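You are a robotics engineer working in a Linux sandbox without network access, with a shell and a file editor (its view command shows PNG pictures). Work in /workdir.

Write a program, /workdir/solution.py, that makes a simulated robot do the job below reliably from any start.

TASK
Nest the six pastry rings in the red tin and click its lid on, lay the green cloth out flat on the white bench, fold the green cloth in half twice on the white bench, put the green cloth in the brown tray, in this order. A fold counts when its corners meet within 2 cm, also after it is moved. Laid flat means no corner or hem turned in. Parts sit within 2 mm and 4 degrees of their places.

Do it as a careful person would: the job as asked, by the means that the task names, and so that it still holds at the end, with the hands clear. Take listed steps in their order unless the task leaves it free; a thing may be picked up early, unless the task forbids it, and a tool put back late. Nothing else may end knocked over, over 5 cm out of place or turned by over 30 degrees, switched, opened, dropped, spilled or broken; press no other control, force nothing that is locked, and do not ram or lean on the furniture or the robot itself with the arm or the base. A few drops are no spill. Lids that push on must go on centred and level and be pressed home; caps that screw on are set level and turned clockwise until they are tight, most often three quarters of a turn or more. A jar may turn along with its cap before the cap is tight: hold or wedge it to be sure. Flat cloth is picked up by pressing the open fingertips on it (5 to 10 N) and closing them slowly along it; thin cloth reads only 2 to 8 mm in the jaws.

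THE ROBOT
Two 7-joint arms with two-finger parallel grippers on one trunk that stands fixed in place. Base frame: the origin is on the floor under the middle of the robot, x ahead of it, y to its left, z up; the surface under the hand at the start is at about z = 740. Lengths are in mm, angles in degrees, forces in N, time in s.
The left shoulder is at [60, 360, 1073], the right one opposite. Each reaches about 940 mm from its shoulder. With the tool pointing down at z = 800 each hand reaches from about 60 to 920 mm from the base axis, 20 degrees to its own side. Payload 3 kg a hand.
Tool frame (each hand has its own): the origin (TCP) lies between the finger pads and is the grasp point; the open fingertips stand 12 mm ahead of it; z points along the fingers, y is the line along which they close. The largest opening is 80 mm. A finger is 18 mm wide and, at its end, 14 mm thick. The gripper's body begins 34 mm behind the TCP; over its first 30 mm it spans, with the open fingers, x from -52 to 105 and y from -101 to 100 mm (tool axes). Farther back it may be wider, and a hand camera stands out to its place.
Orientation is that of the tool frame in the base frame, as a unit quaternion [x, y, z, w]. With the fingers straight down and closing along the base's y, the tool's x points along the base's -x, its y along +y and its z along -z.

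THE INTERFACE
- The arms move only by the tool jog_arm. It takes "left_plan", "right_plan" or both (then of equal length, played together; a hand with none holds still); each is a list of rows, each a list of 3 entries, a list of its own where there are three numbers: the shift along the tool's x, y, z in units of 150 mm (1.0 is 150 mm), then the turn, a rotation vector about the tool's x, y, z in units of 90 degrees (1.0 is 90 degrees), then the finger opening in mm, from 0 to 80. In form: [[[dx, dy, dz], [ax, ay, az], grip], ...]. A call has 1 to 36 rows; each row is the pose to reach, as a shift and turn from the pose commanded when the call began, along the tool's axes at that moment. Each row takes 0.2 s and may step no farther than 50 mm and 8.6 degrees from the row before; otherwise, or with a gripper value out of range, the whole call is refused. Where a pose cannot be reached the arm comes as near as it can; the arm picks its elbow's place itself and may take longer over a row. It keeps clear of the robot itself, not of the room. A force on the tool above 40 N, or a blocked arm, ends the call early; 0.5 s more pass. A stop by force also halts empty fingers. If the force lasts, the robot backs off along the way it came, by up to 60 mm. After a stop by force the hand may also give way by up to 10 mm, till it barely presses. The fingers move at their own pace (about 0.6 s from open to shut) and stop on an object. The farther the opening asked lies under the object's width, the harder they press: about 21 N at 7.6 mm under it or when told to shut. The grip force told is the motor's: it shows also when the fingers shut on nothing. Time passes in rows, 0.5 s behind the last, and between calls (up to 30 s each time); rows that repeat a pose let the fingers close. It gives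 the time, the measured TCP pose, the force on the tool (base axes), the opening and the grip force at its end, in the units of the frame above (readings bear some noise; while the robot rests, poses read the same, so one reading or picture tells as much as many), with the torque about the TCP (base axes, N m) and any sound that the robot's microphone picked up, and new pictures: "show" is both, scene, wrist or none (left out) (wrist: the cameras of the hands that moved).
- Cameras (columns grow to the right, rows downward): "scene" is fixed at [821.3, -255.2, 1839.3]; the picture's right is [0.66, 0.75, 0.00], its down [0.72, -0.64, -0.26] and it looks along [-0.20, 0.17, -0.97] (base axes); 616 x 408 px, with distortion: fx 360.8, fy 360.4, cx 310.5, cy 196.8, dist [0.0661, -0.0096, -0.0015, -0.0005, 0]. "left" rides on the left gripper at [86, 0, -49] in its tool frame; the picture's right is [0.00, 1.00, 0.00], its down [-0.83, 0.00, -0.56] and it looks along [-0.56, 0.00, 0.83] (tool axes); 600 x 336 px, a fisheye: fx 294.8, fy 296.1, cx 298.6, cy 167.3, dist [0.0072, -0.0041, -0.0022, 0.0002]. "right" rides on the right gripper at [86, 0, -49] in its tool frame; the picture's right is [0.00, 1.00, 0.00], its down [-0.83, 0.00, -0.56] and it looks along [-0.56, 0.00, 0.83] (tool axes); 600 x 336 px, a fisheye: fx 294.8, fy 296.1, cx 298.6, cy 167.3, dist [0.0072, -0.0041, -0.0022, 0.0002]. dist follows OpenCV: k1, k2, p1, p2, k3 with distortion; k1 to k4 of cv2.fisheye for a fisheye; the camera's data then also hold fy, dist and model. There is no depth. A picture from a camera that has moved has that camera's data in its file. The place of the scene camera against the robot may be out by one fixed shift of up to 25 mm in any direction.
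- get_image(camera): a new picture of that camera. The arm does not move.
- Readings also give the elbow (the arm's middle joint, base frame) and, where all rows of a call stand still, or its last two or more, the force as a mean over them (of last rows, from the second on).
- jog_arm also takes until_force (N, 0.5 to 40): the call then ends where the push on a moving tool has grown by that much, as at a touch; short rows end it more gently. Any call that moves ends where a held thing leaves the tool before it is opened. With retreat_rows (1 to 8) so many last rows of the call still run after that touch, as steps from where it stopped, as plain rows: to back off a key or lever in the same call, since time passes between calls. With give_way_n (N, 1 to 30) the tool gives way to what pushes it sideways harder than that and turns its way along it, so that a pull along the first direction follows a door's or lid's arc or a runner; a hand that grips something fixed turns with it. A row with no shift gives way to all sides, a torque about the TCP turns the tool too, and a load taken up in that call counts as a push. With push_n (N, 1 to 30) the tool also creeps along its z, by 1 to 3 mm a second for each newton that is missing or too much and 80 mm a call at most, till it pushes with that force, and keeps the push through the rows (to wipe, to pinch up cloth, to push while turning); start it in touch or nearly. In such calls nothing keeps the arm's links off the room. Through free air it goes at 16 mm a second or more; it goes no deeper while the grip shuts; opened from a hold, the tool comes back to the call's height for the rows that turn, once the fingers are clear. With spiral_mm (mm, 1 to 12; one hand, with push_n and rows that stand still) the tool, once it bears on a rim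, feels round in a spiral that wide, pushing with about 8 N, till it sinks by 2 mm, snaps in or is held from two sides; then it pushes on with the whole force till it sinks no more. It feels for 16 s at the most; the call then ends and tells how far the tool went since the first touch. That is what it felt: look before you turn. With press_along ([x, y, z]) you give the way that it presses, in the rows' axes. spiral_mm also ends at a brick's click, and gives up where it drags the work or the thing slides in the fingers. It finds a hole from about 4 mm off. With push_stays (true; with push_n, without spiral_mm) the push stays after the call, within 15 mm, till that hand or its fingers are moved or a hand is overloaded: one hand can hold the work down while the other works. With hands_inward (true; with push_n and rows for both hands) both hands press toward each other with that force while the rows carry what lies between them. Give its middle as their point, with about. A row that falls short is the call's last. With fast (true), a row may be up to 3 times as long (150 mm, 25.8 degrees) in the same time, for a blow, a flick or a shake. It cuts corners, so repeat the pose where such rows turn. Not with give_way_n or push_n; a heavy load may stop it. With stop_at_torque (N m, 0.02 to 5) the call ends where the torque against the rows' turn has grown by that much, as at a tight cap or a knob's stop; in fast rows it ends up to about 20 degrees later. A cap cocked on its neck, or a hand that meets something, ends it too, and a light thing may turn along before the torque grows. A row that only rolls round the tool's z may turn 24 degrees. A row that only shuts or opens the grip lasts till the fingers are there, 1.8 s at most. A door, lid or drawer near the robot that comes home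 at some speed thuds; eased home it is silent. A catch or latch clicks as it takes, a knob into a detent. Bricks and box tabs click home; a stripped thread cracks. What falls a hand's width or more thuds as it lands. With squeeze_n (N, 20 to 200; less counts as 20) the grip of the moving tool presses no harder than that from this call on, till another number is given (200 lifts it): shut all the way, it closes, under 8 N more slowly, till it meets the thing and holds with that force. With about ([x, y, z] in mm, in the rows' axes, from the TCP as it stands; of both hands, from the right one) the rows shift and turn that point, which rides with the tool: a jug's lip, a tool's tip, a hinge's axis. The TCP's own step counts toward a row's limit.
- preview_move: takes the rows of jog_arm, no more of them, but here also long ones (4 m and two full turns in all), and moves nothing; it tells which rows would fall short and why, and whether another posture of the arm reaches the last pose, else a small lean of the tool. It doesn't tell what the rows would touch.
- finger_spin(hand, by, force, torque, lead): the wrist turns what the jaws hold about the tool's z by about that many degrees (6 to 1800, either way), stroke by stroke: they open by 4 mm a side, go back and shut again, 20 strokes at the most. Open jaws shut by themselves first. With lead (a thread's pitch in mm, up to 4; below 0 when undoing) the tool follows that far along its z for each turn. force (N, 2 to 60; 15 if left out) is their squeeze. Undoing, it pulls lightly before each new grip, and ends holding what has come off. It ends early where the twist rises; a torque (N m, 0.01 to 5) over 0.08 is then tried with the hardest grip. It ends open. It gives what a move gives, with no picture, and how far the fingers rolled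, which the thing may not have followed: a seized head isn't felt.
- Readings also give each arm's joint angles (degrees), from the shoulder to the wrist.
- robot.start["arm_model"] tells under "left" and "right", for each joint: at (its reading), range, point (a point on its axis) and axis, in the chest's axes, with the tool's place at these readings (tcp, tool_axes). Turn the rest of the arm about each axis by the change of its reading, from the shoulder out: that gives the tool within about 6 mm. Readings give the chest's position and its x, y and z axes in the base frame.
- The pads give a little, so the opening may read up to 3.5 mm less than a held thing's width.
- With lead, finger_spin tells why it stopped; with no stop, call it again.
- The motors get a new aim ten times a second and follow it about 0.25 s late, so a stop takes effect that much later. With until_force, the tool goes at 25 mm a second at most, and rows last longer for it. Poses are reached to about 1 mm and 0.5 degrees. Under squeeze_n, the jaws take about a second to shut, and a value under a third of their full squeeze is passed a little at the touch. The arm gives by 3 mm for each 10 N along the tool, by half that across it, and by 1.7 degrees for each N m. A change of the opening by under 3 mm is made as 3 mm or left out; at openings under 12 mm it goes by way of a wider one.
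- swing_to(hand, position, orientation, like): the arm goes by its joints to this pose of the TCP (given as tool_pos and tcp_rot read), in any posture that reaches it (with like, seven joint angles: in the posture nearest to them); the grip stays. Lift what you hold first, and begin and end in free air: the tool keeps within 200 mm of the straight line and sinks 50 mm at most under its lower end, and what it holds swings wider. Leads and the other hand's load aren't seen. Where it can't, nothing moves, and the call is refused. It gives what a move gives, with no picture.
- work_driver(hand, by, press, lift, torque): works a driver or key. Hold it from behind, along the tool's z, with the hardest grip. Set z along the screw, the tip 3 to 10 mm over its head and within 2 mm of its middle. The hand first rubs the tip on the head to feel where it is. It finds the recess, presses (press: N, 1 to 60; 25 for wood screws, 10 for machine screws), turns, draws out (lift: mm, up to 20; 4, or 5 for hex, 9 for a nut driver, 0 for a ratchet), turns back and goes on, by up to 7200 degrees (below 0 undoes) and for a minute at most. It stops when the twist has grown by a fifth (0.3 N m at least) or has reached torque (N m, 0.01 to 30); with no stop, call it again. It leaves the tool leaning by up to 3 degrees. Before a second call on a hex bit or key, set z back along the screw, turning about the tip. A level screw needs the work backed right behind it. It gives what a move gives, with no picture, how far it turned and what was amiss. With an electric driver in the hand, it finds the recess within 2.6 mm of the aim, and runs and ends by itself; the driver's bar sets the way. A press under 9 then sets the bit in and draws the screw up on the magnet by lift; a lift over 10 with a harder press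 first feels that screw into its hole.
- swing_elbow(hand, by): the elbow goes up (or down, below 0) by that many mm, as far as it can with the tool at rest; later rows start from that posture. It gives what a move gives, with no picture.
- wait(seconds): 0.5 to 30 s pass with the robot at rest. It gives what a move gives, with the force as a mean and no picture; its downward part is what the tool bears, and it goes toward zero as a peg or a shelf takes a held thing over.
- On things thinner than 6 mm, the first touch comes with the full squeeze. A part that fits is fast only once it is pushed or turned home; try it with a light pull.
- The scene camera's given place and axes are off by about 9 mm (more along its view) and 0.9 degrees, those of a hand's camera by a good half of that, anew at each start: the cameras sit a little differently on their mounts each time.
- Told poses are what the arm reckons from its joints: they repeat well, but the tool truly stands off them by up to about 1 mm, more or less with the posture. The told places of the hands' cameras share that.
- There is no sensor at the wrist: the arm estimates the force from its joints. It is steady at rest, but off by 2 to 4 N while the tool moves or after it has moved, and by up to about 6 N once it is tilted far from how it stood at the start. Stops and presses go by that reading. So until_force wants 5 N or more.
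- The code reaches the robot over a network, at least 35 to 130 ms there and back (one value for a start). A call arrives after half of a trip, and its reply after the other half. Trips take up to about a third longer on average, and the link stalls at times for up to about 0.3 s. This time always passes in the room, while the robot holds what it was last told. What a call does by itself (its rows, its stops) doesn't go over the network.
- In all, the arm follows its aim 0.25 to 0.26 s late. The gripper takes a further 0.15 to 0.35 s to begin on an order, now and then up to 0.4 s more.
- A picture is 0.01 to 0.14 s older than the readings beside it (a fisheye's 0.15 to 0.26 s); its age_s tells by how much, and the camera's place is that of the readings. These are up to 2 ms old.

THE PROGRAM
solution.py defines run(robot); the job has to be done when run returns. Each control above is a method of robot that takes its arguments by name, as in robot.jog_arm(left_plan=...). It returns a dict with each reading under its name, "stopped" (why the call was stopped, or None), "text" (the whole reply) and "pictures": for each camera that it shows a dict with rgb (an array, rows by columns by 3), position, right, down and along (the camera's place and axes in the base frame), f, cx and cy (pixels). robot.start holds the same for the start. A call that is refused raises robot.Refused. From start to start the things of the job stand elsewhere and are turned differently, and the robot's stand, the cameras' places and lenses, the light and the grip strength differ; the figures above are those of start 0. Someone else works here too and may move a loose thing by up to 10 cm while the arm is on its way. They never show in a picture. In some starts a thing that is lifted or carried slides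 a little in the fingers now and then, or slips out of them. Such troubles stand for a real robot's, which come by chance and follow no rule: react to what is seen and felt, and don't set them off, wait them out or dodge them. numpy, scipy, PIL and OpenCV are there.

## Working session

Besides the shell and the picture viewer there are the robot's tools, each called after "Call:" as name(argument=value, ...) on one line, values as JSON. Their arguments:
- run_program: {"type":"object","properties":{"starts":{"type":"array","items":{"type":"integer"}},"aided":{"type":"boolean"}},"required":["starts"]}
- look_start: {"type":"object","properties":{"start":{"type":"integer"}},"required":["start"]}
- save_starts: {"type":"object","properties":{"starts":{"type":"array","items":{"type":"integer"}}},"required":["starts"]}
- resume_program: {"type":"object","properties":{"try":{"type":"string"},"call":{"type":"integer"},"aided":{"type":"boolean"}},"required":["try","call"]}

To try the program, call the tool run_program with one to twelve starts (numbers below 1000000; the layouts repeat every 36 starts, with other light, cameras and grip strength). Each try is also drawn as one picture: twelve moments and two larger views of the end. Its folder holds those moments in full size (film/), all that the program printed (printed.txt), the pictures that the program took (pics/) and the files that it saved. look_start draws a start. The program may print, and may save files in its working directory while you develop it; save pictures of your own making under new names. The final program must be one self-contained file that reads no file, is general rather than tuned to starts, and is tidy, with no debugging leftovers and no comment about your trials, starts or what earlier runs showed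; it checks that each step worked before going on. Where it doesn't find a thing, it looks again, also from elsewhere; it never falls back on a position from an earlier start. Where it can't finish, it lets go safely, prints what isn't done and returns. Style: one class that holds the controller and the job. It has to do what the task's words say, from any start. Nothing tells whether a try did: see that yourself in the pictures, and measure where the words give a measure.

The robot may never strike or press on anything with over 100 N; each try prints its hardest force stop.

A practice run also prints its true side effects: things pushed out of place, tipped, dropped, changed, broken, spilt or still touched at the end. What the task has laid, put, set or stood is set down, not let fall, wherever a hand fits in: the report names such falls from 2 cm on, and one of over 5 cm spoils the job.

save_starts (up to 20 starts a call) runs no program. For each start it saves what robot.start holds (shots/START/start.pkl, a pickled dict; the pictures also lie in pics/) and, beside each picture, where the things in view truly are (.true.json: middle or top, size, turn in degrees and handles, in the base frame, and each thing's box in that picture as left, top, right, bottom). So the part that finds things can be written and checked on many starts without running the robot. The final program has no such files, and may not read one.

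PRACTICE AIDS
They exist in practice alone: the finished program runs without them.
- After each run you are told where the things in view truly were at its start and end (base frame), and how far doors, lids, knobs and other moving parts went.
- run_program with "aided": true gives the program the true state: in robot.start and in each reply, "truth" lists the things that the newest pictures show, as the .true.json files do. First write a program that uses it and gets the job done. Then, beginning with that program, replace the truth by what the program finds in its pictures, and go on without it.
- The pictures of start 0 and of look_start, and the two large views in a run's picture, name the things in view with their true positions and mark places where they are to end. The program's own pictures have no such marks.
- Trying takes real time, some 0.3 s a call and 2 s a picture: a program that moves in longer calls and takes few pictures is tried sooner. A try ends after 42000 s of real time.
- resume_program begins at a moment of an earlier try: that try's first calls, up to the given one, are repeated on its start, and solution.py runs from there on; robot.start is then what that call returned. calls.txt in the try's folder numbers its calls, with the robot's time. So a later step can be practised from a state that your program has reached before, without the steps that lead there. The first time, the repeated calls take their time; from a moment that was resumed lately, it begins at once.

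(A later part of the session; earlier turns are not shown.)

View /workdir/view/a.png

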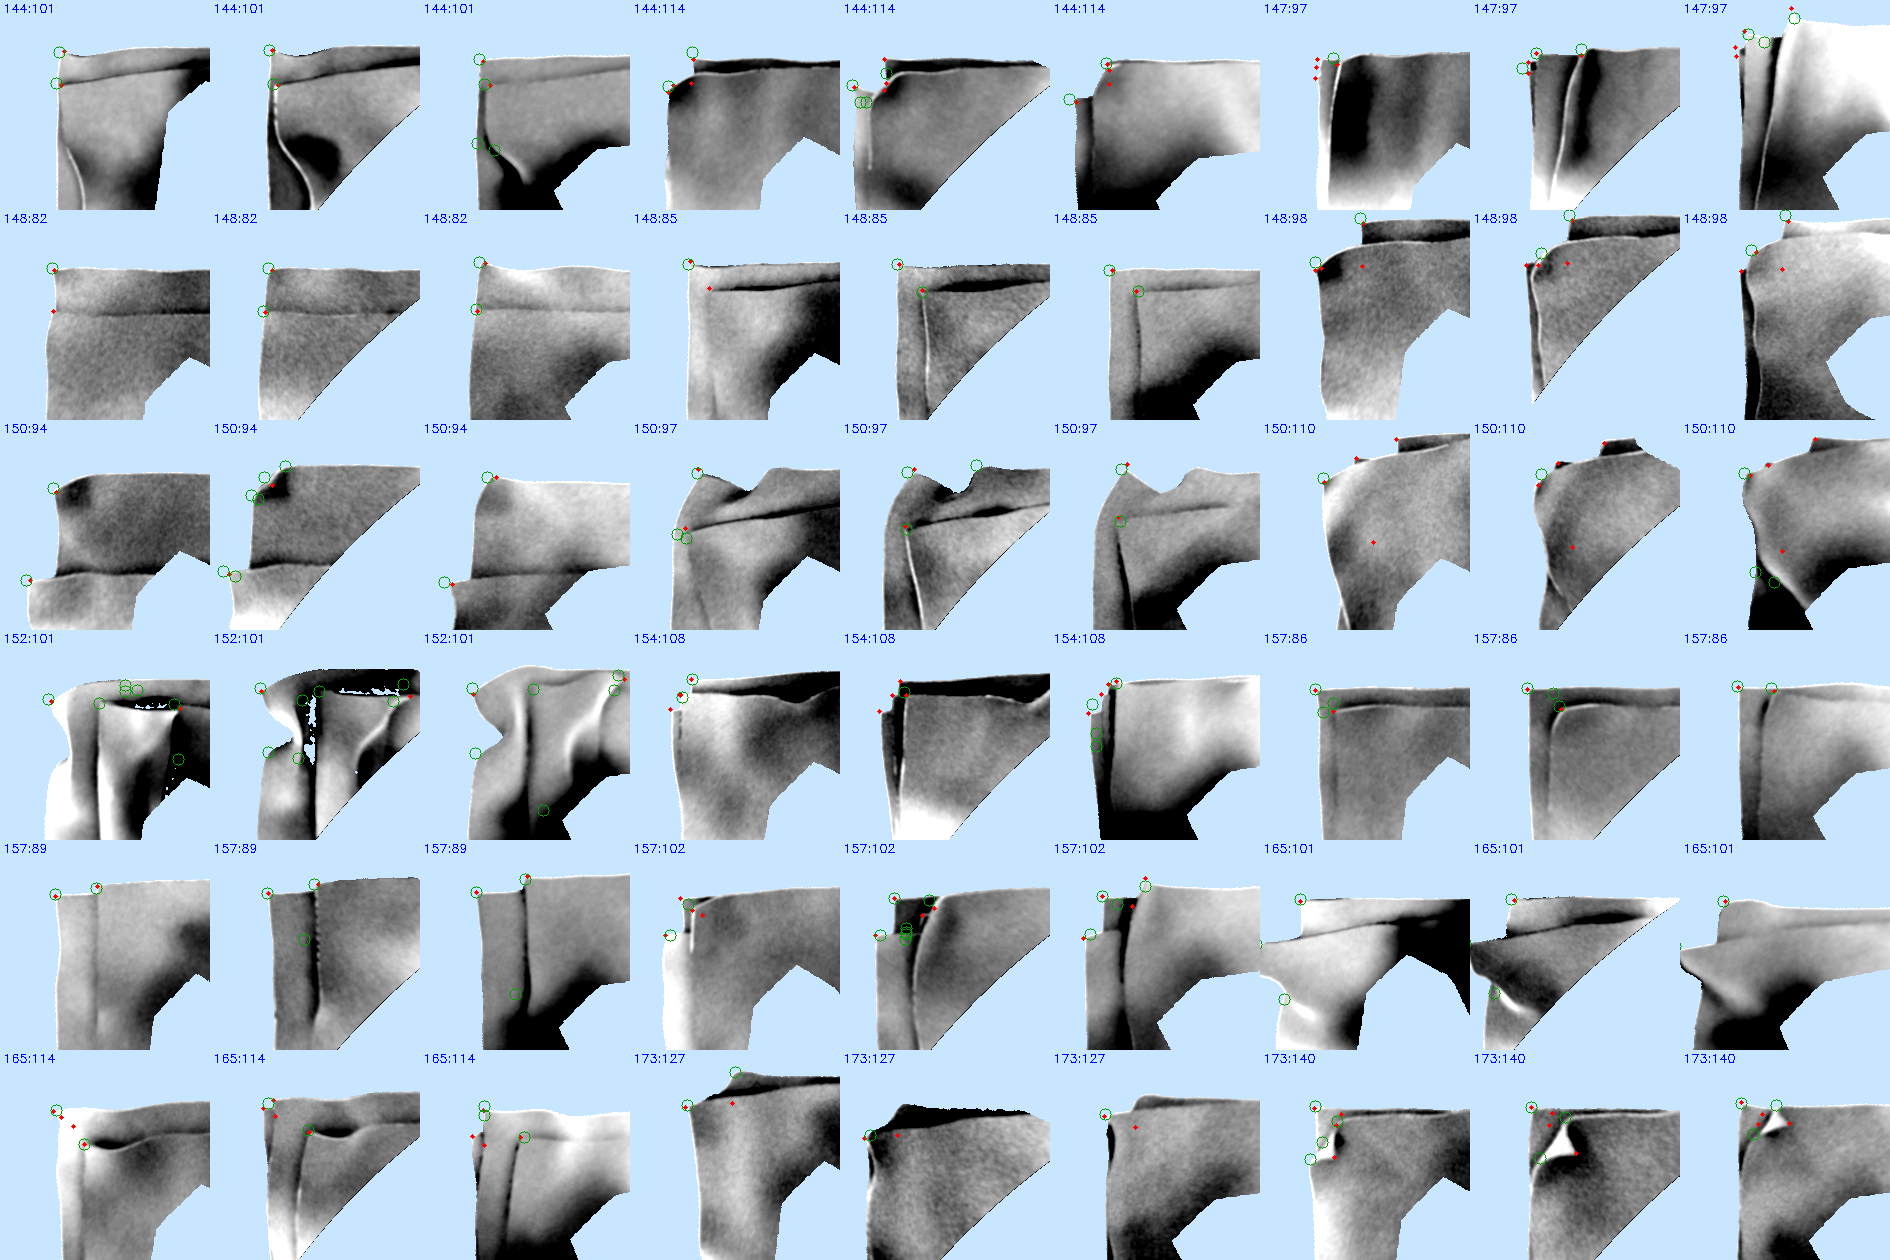

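```bash
cd /workdir && wc -l src/*.py && cat build.sh && cat src/10_head.py && cat src/70_fold.py
```

```text
   484 src/10_head.py
   362 src/20_cloth_vision.py
   194 src/30_control.py
   458 src/40_rings.py
    91 src/50_room.py
   403 src/60_cloth.py
   189 src/70_fold.py
    30 src/80_job.py
     4 src/90_run.py
  2215 total
#!/bin/bash
cd /workdir
if [ -n "$1" ]; then cat src/[1-8]*.py dev/dev.py "$@" > solution.py; else cat src/*.py > solution.py; fi
python3 -m py_compile solution.py && date
"""Nest the pastry rings, close the tin, then spread, fold and stow the cloth.

Lengths are in mm and angles in degrees, in the robot's base frame.  A pose is
[x, y, z, yaw, tilt, roll]: all angles zero is the tool pointing down with its
camera on the robot's side, and a positive tilt raises the camera's side.
"""
from collections import namedtuple
from contextlib import suppress
from itertools import combinations, cycle
from types import SimpleNamespace

import cv2
import numpy as np
from scipy.ndimage import gaussian_filter1d, minimum_filter1d
from scipy.optimize import least_squares
from scipy.spatial.transform import Rotation

LEFT, RIGHT = "left", "right"
HANDS = (LEFT, RIGHT)
SIDE = {LEFT: 1, RIGHT: -1}
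OTHER = {LEFT: RIGHT, RIGHT: LEFT}
DOWN = np.diag([-1.0, 1.0, -1.0])
UP = np.array([0.0, 0.0, 1.0])
REST = {hand: np.array([400.0, SIDE[hand] * 470.0, 1060.0, 0.0, 0.0, 0.0]) for hand in HANDS}

BENCH_Z = 740.0
TIP = 12.0                  # fingertips ahead of the TCP
FINGER = 14.0               # the thickness of a fingertip
CAMERA = np.array([86.0, 0.0, -49.0])       # a hand's camera, in its tool frame
TILTS = (0, 10, 19, 27)     # a leaning hand reaches farther
TIN_FLOOR = 3.0
LID_SEAT = 10.0             # the closed lid's lower edge above the bench
KNOB_TOP = 49.0
KNOB = 22.0
PATIENCE = 3000.0           # s, after which no new attempt at the cloth is begun
DEEPEST = 555.0             # how far beyond the bench's near edge a hand stays clear of the wall
SAFE_Z = 880.0              # a hand at this height clears all that lies on the bench

LENGTH, BREADTH = 490.0, 350.0      # of the cloth
DIAGONAL = float(np.hypot(LENGTH, BREADTH))
PRESS_Z = BENCH_Z + TIP     # the TCP when the fingertips touch the bench
CORNER_GRIPS = ((34.0, 46.0), (42.0, 60.0), (56.0, 76.0))   # distances from a corner's tip, and openings
CORNER_DEPTH, CORNER_OPENING = CORNER_GRIPS[0]
INSET = CORNER_DEPTH / np.sqrt(2)       # how far a pinch at a corner is from its hems
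RUN_UP = 95.0               # how far the hands go while the end of a hanging cloth lands
LEAST_GAP = 1.3             # between fingers that hold cloth
RIDGE, RIDGE_OPENING = 52.5, 74.0   # a ridge for a fold is pinched up so far from the hem, with this opening
CURLS = (6.5, 0.0)          # for each fold, what the cloth's curl below the fingers adds when it is ironed open
CREEPS = ((0, -3), (-2, 3, 11, -5))     # for each fold, how far onward of its aim each layer ends, lowest first
MEETING = 20.0              # how far apart the corners of a fold may lie
CLOSE = 150.0               # the camera's height for a close look at a corner
HEM_Y = 128.0               # where the open end of the halved cloth is to lie
# For each fold its stages: how far short of their end and how high the hands go, then how widely they look.
PAGE_TURNS = (((((175, 246), (165, 150)), 80), (((108, 118), (48, 58)), 45), (((14, 24),), 45), (((0, 14),), 0)),
              ((((163, 34), (96, 72), (38, 44)), 45), (((6, 24),), 45), (((0, 20),), 0)))
SCOOP_PIN = (28.0, 30.0)    # where the folded cloth is pinned, from its far side and from its right side
TRAY = (320.0, 250.0)
TRAY_FLOOR_Z, TRAY_RIM_Z = BENCH_Z + 4, BENCH_Z + 30

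CELL = 2.0                  # maps of the bench: rows along x, columns along y
MAP_ORIGIN = np.array([150.0, -760.0])
MAP_SHAPE = (460, 720)

# Hue range and least saturation of each colour, after white balance.
COLOURS = {
    "teal": (168, 205, 0.25), "pink": (322, 352, 0.22), "orange": (11, 29, 0.42),
    "yellow": (33, 58, 0.30), "green": (90, 142, 0.17), "purple": (238, 300, 0.17),
    "red": (349, 372, 0.26), "brown": (0, 34, 0.19), "cloth": (115, 182, 0.14),
}
# Colour, radius and height of the round things; for the tin, of its red band.
ROUND = {
    "teal": ("teal", 11.4, 30.0), "pink": ("pink", 14.8, 30.0),
    "orange": ("orange", 18.3, 30.0), "yellow": ("yellow", 21.8, 30.0),
    "green": ("green", 25.3, 30.0), "purple": ("purple", 28.8, 30.0),
    "lid": ("red", 36.4, 28.4), "tin": ("red", 36.1, 10.3),
}
RINGS = ("teal", "pink", "orange", "yellow", "green", "purple")

# Both hands at once: their middle, the heading of the line from the right hand to the left,
# their distance, how far each is turned toward the other, and how far both lean about the line.
Pair = namedtuple("Pair", "x y z line span left_toe right_toe pitch", defaults=(90.0, 90.0, 0.0))


class Failed(Exception):
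    """A step of the job could not be done."""


# ---------------------------------------------------------------- geometry

def unit(v):
    v = np.asarray(v, float)
    return v / np.maximum(np.linalg.norm(v, axis=-1, keepdims=True), 1e-9)


def heading(v):
    return float(np.degrees(np.arctan2(v[1], v[0])))


def direction(angle):
    return np.array([np.cos(np.radians(angle)), np.sin(np.radians(angle))])


def across(v):
    """The plane vector v turned a quarter turn to the left."""
    return np.array([-v[1], v[0]])


def wrap(angle, period=360.0):
    return (angle + period / 2) % period - period / 2


def pose_at(xy, z, yaw=0.0, tilt=0.0, roll=0.0):
    return np.array([xy[0], xy[1], z, yaw, tilt, roll], float)


def raised(pose, z):
    return np.r_[pose[:2], z, pose[3:]]


def shifted(pose, by):
    return pose + np.r_[by, np.zeros(6 - len(by))]


def tool_axes(pose):
    """The tool's axes in the base frame, as columns."""
    (sa, sb, sc), (ca, cb, cc) = np.sin(np.radians(pose[3:])), np.cos(np.radians(pose[3:]))
    return np.array([[ca * cb, ca * sb * sc - sa * cc, ca * sb * cc + sa * sc],
                     [sa * cb, sa * sb * sc + ca * cc, sa * sb * cc - ca * sc],
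                     [-sb, cb * sc, cb * cc]]) @ DOWN


def turned(pose, pivot, angle):
    """A pose leaned by an angle about a level axis through its TCP."""
    turn = Rotation.from_rotvec(np.r_[pivot, 0.0] * angle, degrees=True).as_matrix()
    yaw, tilt, roll = Rotation.from_matrix(turn @ tool_axes(pose) @ DOWN).as_euler("ZYX", degrees=True)
    return np.r_[pose[:3], pose[3] + wrap(yaw - pose[3]), tilt, roll]


def underside(pose):
    """The height of the lowest corner of the gripper's body."""
    body = np.array([[x, y, -34.0] for x in (-52, 105) for y in (-100, 100)])
    return pose[2] + (body @ tool_axes(pose)[2]).min()


# ---------------------------------------------------------------- pictures

def lens_angle(shot, theta):
    k, t2 = shot.dist, theta * theta
    return theta * (1 + t2 * (k[0] + t2 * (k[1] + t2 * (k[2] + t2 * k[3]))))


def project(shot, points):
    """Pixels at which a hand camera sees points."""
    local = (np.asarray(points, float) - shot.eye) @ shot.axes.T
    radial = np.maximum(np.hypot(local[..., 0], local[..., 1]), 1e-9)
    scale = lens_angle(shot, np.minimum(np.arctan2(radial, local[..., 2]), 1.6)) / radial
    return local[..., :2] * scale[..., None] * shot.focal + shot.centre


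def unproject(shot, pixels, z):
    """Where the rays through pixels meet the level z."""
    plane = (np.asarray(pixels, float) - shot.centre) / shot.focal
    seen = np.maximum(np.linalg.norm(plane, axis=-1), 1e-9)
    theta = seen
    for _ in range(4):
        theta = theta + seen - lens_angle(shot, theta)
    rays = np.concatenate([plane * (np.sin(theta) / seen)[..., None],
                           np.cos(theta)[..., None]], axis=-1) @ shot.axes
    return shot.eye + rays * ((z - shot.eye[2]) / np.minimum(rays[..., 2:], -1e-3))


def sample(image, pixels, outside=0.0):
    """An image's values at pixels, interpolated."""
    flat = np.asarray(pixels, np.float32).reshape(-1, 2)
    rows = np.resize(flat, (-(-len(flat) // 512), 512, 2))
    values = cv2.remap(image, rows, None, cv2.INTER_LINEAR,
                       borderMode=cv2.BORDER_CONSTANT, borderValue=outside)
    return values.ravel()[:len(flat)].reshape(np.shape(pixels)[:-1])


def blurred(image, sigma):
    return cv2.GaussianBlur(image, (0, 0), sigma)


def correct_mount(shot, offset):
    """Applies a calibration: the mount's shift and turn, and how far blur moves an edge."""
    shot.eye = shot.told_eye + offset[:3] @ shot.told_axes
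    shot.axes = Rotation.from_rotvec(offset[3:6], degrees=True).as_matrix() @ shot.told_axes
    shot.fringe = offset[6]


def bench_tint(rgb):
    """The colour cast of a picture that shows mostly bench."""
    pixels = rgb[20:240:4, 60:-60:4].reshape(-1, 3).astype(np.float32) + 1
    pixels = pixels[pixels.mean(axis=1) > np.percentile(pixels.mean(axis=1), 55)]
    return np.median(pixels / pixels.mean(axis=1, keepdims=True), axis=0)


def make_shot(picture, hand, pose, gap, tint, offset):
    """A hand camera's picture, white-balanced, with its geometry and blind spots."""
    rgb = blurred(picture["rgb"].astype(np.float32), 0.7) / tint
    hsv = cv2.cvtColor((rgb / 255).astype(np.float32), cv2.COLOR_RGB2HSV)
    light = (picture["rgb"] / (255 * tint)).astype(np.float32) ** 2.2
    shot = SimpleNamespace(
        purity=blurred(np.ptp(light, axis=2), 0.7) * 400,
        hand=hand, pose=pose, hue=hsv[..., 0], saturation=hsv[..., 1],
        chroma=np.ptp(rgb, axis=2).astype(np.float32), grey=rgb.mean(axis=2).astype(np.float32),
        told_eye=np.array(picture["position"], float),
        told_axes=np.array([picture["right"], picture["down"], picture["along"]], float),
        focal=np.array([picture["f"], picture["fy"]]), dist=picture["dist"],
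        centre=np.array([picture["cx"], picture["cy"]]), masks={}, lookups={})
    correct_mount(shot, offset)
    blind = np.zeros(shot.hue.shape, np.uint8)
    for side in (-1, 1):
        finger = np.array([[x, side * (gap / 2 + y), z] for x in (-11, 11)
                           for y, z in ((0, 13), (15, 13), (0, -14), (20, -6), (42, -34))])
        hull = cv2.convexHull(project(shot, pose[:3] + finger @ tool_axes(pose).T).astype(np.int32))
        cv2.fillConvexPoly(blind, hull, 1)
    blind = cv2.dilate(blind, np.ones((3, 3), np.uint8), iterations=5 if offset.any() else 16)
    rows, columns = np.indices(blind.shape)
    blind[np.hypot(columns - shot.centre[0], rows - shot.centre[1]) > 305] = 1
    shot.visible = (1 - blind).astype(np.float32)
    return shot


def colour_mask(shot, colour):
    if colour not in shot.masks:
        low, high, saturation = COLOURS[colour]
        if colour in RINGS and shot.eye[2] > BENCH_Z + 200:     # from afar, thin walls look paler
            saturation *= 0.6
        mask = ((shot.hue - low) % 360 < high - low) & (shot.saturation > saturation)
        shot.masks[colour] = (mask & (shot.chroma > 5)).astype(np.float32)
    return shot.masks[colour]


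def to_cells(xy):
    """Map pixels (column, row) of places on the bench."""
    return ((np.asarray(xy)[..., :2] - MAP_ORIGIN) / CELL)[..., ::-1]


def to_bench(cells):
    return np.asarray(cells, float)[..., ::-1] * CELL + MAP_ORIGIN


def map_of(shot, image, z=BENCH_Z + 2):
    """An image of a shot, laid out on the bench's map."""
    if z not in shot.lookups:
        xy = to_bench(np.indices(MAP_SHAPE)[::-1].transpose(1, 2, 0))
        shot.lookups[z] = project(shot, np.dstack([xy, np.full(MAP_SHAPE, z)])).astype(np.float32)
    return cv2.remap(image, shot.lookups[z], None, cv2.INTER_LINEAR)


def disc(size):
    return cv2.getStructuringElement(cv2.MORPH_ELLIPSE, (size, size))


# ---------------------------------------------------------------- round things

def label(name):
    return name + " ring" if name in RINGS else name


def width(name):
    """How wide a thing is where it is held."""
    return KNOB if name == "lid" else 2 * ROUND[name][1]


def hold_height(name):
    """The TCP above the foot of a held thing."""
    return 47.0 if name == "lid" else 32.0


def close_views(grasp):
    """Poses above a grasp, to either side, from which the camera sees the thing's wall well."""
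    axes = tool_axes(grasp)
    behind = np.linalg.norm((axes @ CAMERA)[:2])
    aside = np.sqrt(max(0.0, (84 + 1.2 * grasp[4]) ** 2 - behind ** 2))
    return [shifted(grasp, side * axes[:, 1] + 48 * UP) for side in {-aside, aside}]


def sight(shot, point):
    """The level direction in which a camera sees a point."""
    return unit((point - shot.eye) * [1, 1, 0])


def cross_bearings(shots, readings, point=None):
    """A vector, and the error along the line of sight that its readings in several shots share."""
    sights = [sight(shot, readings[0] if point is None else point) for shot in shots]
    terms = np.vstack([np.c_[np.eye(3), along] for along in sights])
    solution = np.linalg.lstsq(terms, np.ravel(readings), rcond=None)[0]
    return np.r_[solution[:2], readings[0][2]], solution[3]


def outline(shot, name, foot, axis=UP):
    """Points on a round thing's silhouette, from its foot, and their normals in the picture."""
    _, radius, height = ROUND[name]
    first = unit(np.cross(axis, [0.3, 1.0, 0.7]))
    angles = np.linspace(0, 2 * np.pi, 64, endpoint=False)[:, None]
    radial = np.cos(angles) * first + np.sin(angles) * np.cross(axis, first)
    view = shot.eye - foot
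    along = view @ axis
    facing = radial @ view > radius
    on_foot = facing if along > 0 else ~facing
    on_top = ~facing if along > height else facing
    if 0 < along <= height:
        on_foot = on_top = facing
    if name == "tin":
        on_top = np.zeros_like(facing)
    nested = name in RINGS and abs(foot[2] - BENCH_Z - TIN_FLOOR) < 1e-6
    if nested:                              # the tin hides the lower part of the wall
        on_foot = np.zeros_like(facing)
    points = [radial[on_foot] * radius, radial[on_top] * radius + axis * height]
    tangents = [np.cross(axis, radial[on_foot]), np.cross(axis, radial[on_top])]
    level = view - along * axis
    if np.linalg.norm(level) > radius + 1:
        cosine = radius / np.linalg.norm(level)
        steps = np.arange(17.5 if nested else 2.5, height - 1, 3.0)[:, None]
        for side in (-1, 1):
            edge = cosine * unit(level) + side * np.sqrt(1 - cosine ** 2) * np.cross(axis, unit(level))
            points.append(edge * radius + steps * axis)
            tangents.append(np.tile(axis, (len(steps), 1)))
    points, tangents = np.vstack(points), np.vstack(tangents)
    pixels = project(shot, foot + points)
    normals = unit(project(shot, foot + points + 0.2 * tangents) - pixels)[:, ::-1] * [1, -1]
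    outward = pixels - project(shot, foot + axis * height / 2)
    return points, normals * np.sign((normals * outward).sum(axis=1))[:, None]


def find_edges(shot, name, foot, axis=UP, reach=4.0):
    """Pairs a thing's silhouette with the edges of its colour in the picture."""
    points, normals = outline(shot, name, foot, axis)
< truncated lines 347-427 >
...tch + sum(
        other.match * other.count for other in fits if np.linalg.norm(other.foot - fit.foot) < 20))


def centroid(polygon):
    moments = cv2.moments(polygon)
    return np.array([moments["m10"], moments["m01"]]) / max(moments["m00"], 1e-6)


def cover(shot, name, patch, axis, z):
    """How well a ring with this axis, and its middle at this height, can cover a convex patch of a picture."""
    def silhouette(middle):
        foot = middle - axis * ROUND[name][2] / 2
        return cv2.convexHull(project(shot, foot + outline(shot, name, foot, axis)[0]).astype(np.float32))

    middle = unproject(shot, 2 * centroid(patch) - centroid(silhouette(unproject(shot, centroid(patch), z))), z)
    shape = silhouette(middle)
    common = cv2.intersectConvexConvex(patch, shape)[0]
    return SimpleNamespace(middle=middle, axis=axis,
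                           match=common / (cv2.contourArea(patch) + cv2.contourArea(shape) - common))


def detect_lying(shot, name, tin):
    """The best fit of a ring that lies on its side, on the bench or in the tin at this place; or None."""
    colour, radius, height = ROUND[name]
    mask = cv2.morphologyEx((colour_mask(shot, colour) * shot.visible).astype(np.uint8), cv2.MORPH_CLOSE, disc(7))
    fits = []
    for contour in cv2.findContours(mask, cv2.RETR_EXTERNAL, cv2.CHAIN_APPROX_SIMPLE)[0]:
        patch = cv2.convexHull(contour).astype(np.float32)
        middle = unproject(shot, centroid(patch), BENCH_Z + radius)
        if cv2.contourArea(patch) > 150 and np.linalg.norm(middle - shot.eye) < 600:
            floor = BENCH_Z + (TIN_FLOOR + 1.5) * (np.linalg.norm((middle - tin)[:2]) < 30)
            fit = max((cover(shot, name, patch, np.r_[direction(angle), 0.0], floor + radius)
                       for angle in range(0, 180, 4)), key=lambda fit: fit.match)
            if fit.match > max(0.88, cover(shot, name, patch, UP, floor + height / 2).match + 0.07):
                fits.append(fit)
    return max(fits, key=lambda fit: fit.match, default=None)


def hide_round(shot, name, foot, axis):
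    """Marks what a round thing covers in a picture as not visible."""
    hull = cv2.convexHull(project(shot, foot + outline(shot, name, foot, axis)[0]).astype(np.int32))
    cv2.fillConvexPoly(shot.visible, hull, 0.0)
    cv2.polylines(shot.visible, [hull], True, 0.0, 5)


def adjust_mounts(shots, places, offsets):
    """Refines the cameras' mounts and the things' places together, from many views."""
    names, hands = list(places), sorted({shot.hand for shot in shots})
    prior = np.tile([0.1] * 3 + [1.0] * 4, len(hands))
    x = np.r_[np.ravel([offsets[hand] for hand in hands]), np.ravel([places[n][:2] for n in names])]

    def unpack(x):
        mounts = dict(zip(hands, x[:len(prior)].reshape(-1, 7)))
        for shot in shots:
            correct_mount(shot, mounts[shot.hand])
        return mounts, {n: np.r_[xy, BENCH_Z] for n, xy in zip(names, x[len(prior):].reshape(-1, 2))}

    def errors(x):
        feet = unpack(x)[1]
        return np.concatenate([edge_errors(shot, edges, feet[name]) for shot, name, edges in pairs]
                              + [prior * x[:len(prior)], 0.01 * (x - first)])

    for slack in (25, 6):
        feet, pairs, first = unpack(x)[1], [], x.copy()
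        for shot in shots:
            for name in names:
                fit = fit_round(shot, name, feet[name], reaches=(12, 4, 2))
                if fit.match > 0.6 and name != "tin" and np.linalg.norm(fit.foot - feet[name]) < slack:
                    pairs.append((shot, name, find_edges(shot, name, fit.foot, reach=2)))
        result = least_squares(errors, x, loss="soft_l1", f_scale=0.5, max_nfev=30, x_scale="jac")
        x = result.x
    return unpack(x)

    # ------------------------------------------------------------ folding and stowing the cloth

    def hem_poses(self, fold, tips, forward, inside=22.0, height=0.0):
        """Poses that close square to a hem, so far on from its corners and so far inside them.

        They lean as the reach calls for, and high above the bench they keep the wrists apart.
        """
        def best(hand):
            xy = tips[hand] + forward * fold.onward + inside * inward(fold.line, hand, 90)
            poses = [turned(pose_at(xy, PRESS_Z + height, fold.line - 90 - SIDE[hand] * 90, tilt), direction(180),
                            SIDE[hand] * np.clip(height / 5 - 16, 0, 15)) for tilt in (-8, 0, 8, 16, -16, 24, 30)]
            return max(poses, key=lambda pose: min(6, self.slack(hand, pose), self.slack(hand, shifted(pose, 30 * fold.onward))))

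        return {hand: best(hand) for hand in HANDS}

    def plan_fold(self, points, number):
        """The corners that are taken for a fold, and those onto which they go; None if out of reach.

        The first fold goes to the left, and its hem is drawn nearer as the cloth is lifted.
        The second fold goes toward the robot.
        """
        line, way = (90.0, -1) if number else (180.0, 1)
        taken, base = (side_corners(points, line, side) for side in (way, -way))
        onward = unit(sum(base[hand] - taken[hand] for hand in HANDS))
        hem_y = HEM_Y - 0.5 * max(0, (taken[RIGHT][0] + base[RIGHT][0]) / 2 - 785)
        fold = SimpleNamespace(
            number=number, line=line + wrap(heading(way * onward) + 90 - line), way=way, onward=onward,
            points=points, taken=taken, base=base, drawn=0 if number else max(0, base[RIGHT][1] - hem_y))
        stations = self.hem_poses(fold, taken, RIDGE), self.hem_poses(fold, base, -fold.drawn - 95)
        return fold if all(self.is_free(pose[:2]) and self.slack(hand, pose) > 3
                           for poses in stations for hand, pose in poses.items()) else None

    def inspect(self, points, side, expected=None):
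        """Looks closely at the cloth's near (1) or far (-1) left corner; gives stacks of tips that it may well have."""
        tip = side_corners(points, 90.0, side)[LEFT]
        yaw, corners = wrap(fit_rectangle(points).axis, 90) - 90 + 45 * side, []
        expected = np.array([[*tip, BENCH_Z]]) if expected is None else expected
        self.park(RIGHT)
        self.grip[LEFT] = 80.0
        for turn, slope in ((80, 0.55), (180, 0.35), (-80, 0.55)):
            pose = pose_at(tip + slope * CLOSE * direction(yaw + turn), BENCH_Z + CLOSE, yaw, 27)
            pose = self.lean(LEFT, shifted(pose, -tool_axes(pose) @ CAMERA))
            with suppress(Failed):
                corners.append(corner_near(self.look_from(LEFT, pose, pose[2]), tip, direction(yaw), 35, extent=112))
        if len(corners) < 2:
            raise Failed("a corner of the cloth is not where it should be")
        moved = drift(corners[0], expected)
        return likely_stacks(corners, expected + moved * (np.linalg.norm(moved) > 25))

    def follow(self, fold, shots, stacks, side, reach):
        """Stacks of tips at the rear (1) or front (-1) corners, shifted to where pictures show them."""
        shifts = {}
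        for hand, shot in shots.items():
            with suppress(Failed):
                way = inward(fold.line, hand, 90 - 45 * side)
                shifts[hand] = drift(corner_near(shot, apex(stacks[hand][:, :2], way), way, reach), stacks[hand])
        if not shifts:
            raise Failed("the corners of the cloth are not where they should be")
        return {hand: stacks[hand] + shifts.get(hand, sum(shifts.values())) for hand in HANDS}

    def fold_over(self, fold, taken, base):
        """Pinches up a ridge along one hem, turns that half over like a page, and irons the hem open.

        It is given the stacks of tips for each hand, and gives those that should result.  The first fold's
        upper layer is set a little toward the robot, as it will take the shorter way round the second fold.
        """
        def poses(short, height, inside=-1):
            """The hands' poses, as far apart as they are, when the hem would come so far short of its goal."""
            goals = {hand: base[hand].mean(axis=0)[:2] for hand in HANDS}
            shift = np.mean([goals[hand] - starts[hand] for hand in watching], axis=0) + aside
            places = {hand: held[hand] + shift for hand in HANDS}
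            places = {hand: xy + ((goals[hand] - xy) @ fold.onward - flaps[hand]) * fold.onward for hand, xy in places.items()}
            return self.hem_poses(fold, places, -short, inside, height)

        watching, aside = HANDS[:2 - fold.number], (0 if fold.number else 6.5) * direction(fold.line)
        shots = self.hover(self.hem_poses(fold, fold.taken, RIDGE), fold.points, RIDGE_OPENING)
        taken = self.follow(fold, shots, taken, fold.way, 25)
        tips = {hand: apex(taken[hand][:, :2], inward(fold.line, hand, 90 - 45 * fold.way)) for hand in HANDS}
        self.pinch(self.hem_poses(fold, tips, RIDGE), dict.fromkeys(HANDS, fold.onward))
        held = {hand: self.pose(hand)[:2] for hand in HANDS}
        starts = {hand: taken[hand].mean(axis=0)[:2] for hand in HANDS}
        flaps = {hand: (held[hand] - starts[hand]) @ fold.onward + CURLS[fold.number] for hand in HANDS}
        base = {hand: base[hand] - np.r_[fold.drawn * fold.onward, 0] for hand in HANDS}
        for steps, reach in PAGE_TURNS[fold.number]:
            stations = [poses(*step) for step in steps]
            arrived = any(self.move({hand: [station[hand] for station in path] for hand in HANDS}, speed=80, dwell=3)
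                          for path in (stations, stations[-1:]))
            self.check_hold(HANDS, arrived or reach)
            if arrived and reach:
                base = self.follow(fold, {hand: self.shoot(hand) for hand in watching}, base, -fold.way, reach)
        self.fingers(HANDS, 15, 30, 40, 40)
        self.lift_hands(HANDS, 50)
        for behind in (50, 5):
            self.iron(poses(behind, 0, 4), fold.onward)
        self.move({hand: [self.lean(hand, shifted(self.pose(hand), [0, SIDE[hand] * 110, 60]))] for hand in HANDS})
        self.cloth = sum(base.values()).mean(axis=0)[:2] / 2 - (BREADTH if fold.number else LENGTH) / 4 * fold.onward
        return {hand: stacked(base[hand], taken[hand], fold.onward, aside, CREEPS[fold.number]) for hand in watching}

    def halve(self, points, number, near, far):
        """Makes the first or the second fold, given the stacks of tips on the cloth's left; gives those to expect."""
        fold = self.plan_fold(points, number)
        if fold is None:
            raise Failed("the cloth is out of reach")
        taken, base = ({hand: np.array([[*tips[hand], BENCH_Z + 4 + 4 * number]]) for hand in HANDS}
                       for tips in (fold.taken, fold.base))
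        if number:
            return self.fold_over(fold, {**taken, LEFT: far}, {**base, LEFT: near})
        return self.fold_over(fold, taken, {LEFT: near, RIGHT: far})

    def fold_twice(self, points):
        """Folds the flat cloth twice; gives its outline, unless the corners do not seem to meet.

        The less time is left for another attempt, the less sure of that it has to be.
        """
        stacks = [self.inspect(points, side) for side in (1, -1)]
        for number in (0, 1):
            expected = self.halve(points, number, *(stack.mean(axis=0) for stack in stacks))
            points = self.see_cloth()
            stacks = [self.inspect(points, SIDE[hand], tips) for hand, tips in expected.items()]
            chance = lies_folded(points, number + 1) * min(np.mean(breadth_of(stack) < MEETING) for stack in stacks)
            if chance < np.interp(PATIENCE - self.state["clock"], (200, 600, 2000), (0, 0.4, 0.7)):
                raise Failed("the corners of the cloth do not meet")
        if chance < 0.4:
            print("Not done well: the corners of the folded cloth seem to lie over 2 cm apart.")
        return points

    def fold_cloth(self):
        """Spreads the cloth and folds it twice, anew if a fold turns out badly; gives its outline."""
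        for afresh in cycle((False, False, True)):
            points = self.spread(afresh)
            with suppress(Failed):
                return self.fold_twice(points)
            self.put_down()

    def scoop(self, tip, line):
        """With the right hand, pins the folded cloth near its closed corner and pushes the far crease up against the pin."""
        back, opening = direction(line + 90), 46.0

        def over(tip):
            return pose_at(tip + (SCOOP_PIN[0] - opening / 2) * back + SCOOP_PIN[1] * direction(line), PRESS_Z, line)

        self.grip[RIGHT] = opening
        shot = self.look_from(RIGHT, self.lean(RIGHT, raised(over(tip), 840)))
        tip = corner_near(shot, tip, inward(line, RIGHT, 135), 30, BENCH_Z + 8).tip
        self.touch_down({RIGHT: turned(over(tip), across(back), -4)})
        self.rub({RIGHT: 0.0}, {RIGHT: back}, -12)
        self.check_hold([RIGHT], not self.state["stopped"])

    def draw_in(self, points):
        """Takes the folded cloth at its closed corner, where all layers hang together, and draws it over the tray's rim."""
        self.scoop(*far_right_corner(points))
        start = self.pose(RIGHT)[:2]
        end = self.tray.middle + closed_corner(self.tray.axis)
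        for steps in (((0.03, 70), (0.4, 70)), ((0.7, 66), (0.9, 40), (1.0, 15))):
            path = [self.lean(RIGHT, pose_at(start + share * (end - start), PRESS_Z + height, self.tray.axis))
                    for share, height in steps]
            self.check_hold([RIGHT], self.go(RIGHT, *path, speed=70))
        self.cloth = self.tray.middle

    def free_right_hand(self):
        self.fingers([RIGHT], 14, 26, 26)
        self.go(RIGHT, shifted(self.pose(RIGHT), np.r_[10 * direction(self.tray.axis - 90), 8]), speed=40)
        self.lift_hands([RIGHT])

    def stow(self, points):
        """Sets the tray corner to corner with the folded cloth and draws that into it."""
        for _ in range(5):
            middle, line = fit_rectangle(points).middle, far_right_corner(points)[1]
            if max(depth_in(self.tray.corners, xy) for xy in points) < 0:
                self.slide_tray(middle + 3.4 * closed_corner(line), line)
                points = self.see_cloth()
            with suppress(Failed):
                self.draw_in(points)
            self.free_right_hand()
            points = self.see_cloth(330, TRAY_FLOOR_Z + 5)
            if not measures(fit_rectangle(points, snap=0), LENGTH / 2 - 9, BREADTH / 2, 30):
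                break
            if min(depth_in(self.tray.corners, xy) for xy in points) > 3:
                return
        raise Failed("the cloth does not come to lie neatly in the tray")

    def cloth_to_tray(self):
        """Folds the cloth and puts it in the tray; begins again if it comes undone on the way."""
        for _ in range(2):
            with suppress(Failed):
                return self.stow(self.fold_cloth())
            self.slide_tray(*self.tray_home)
        return self.stow(self.fold_cloth())
```

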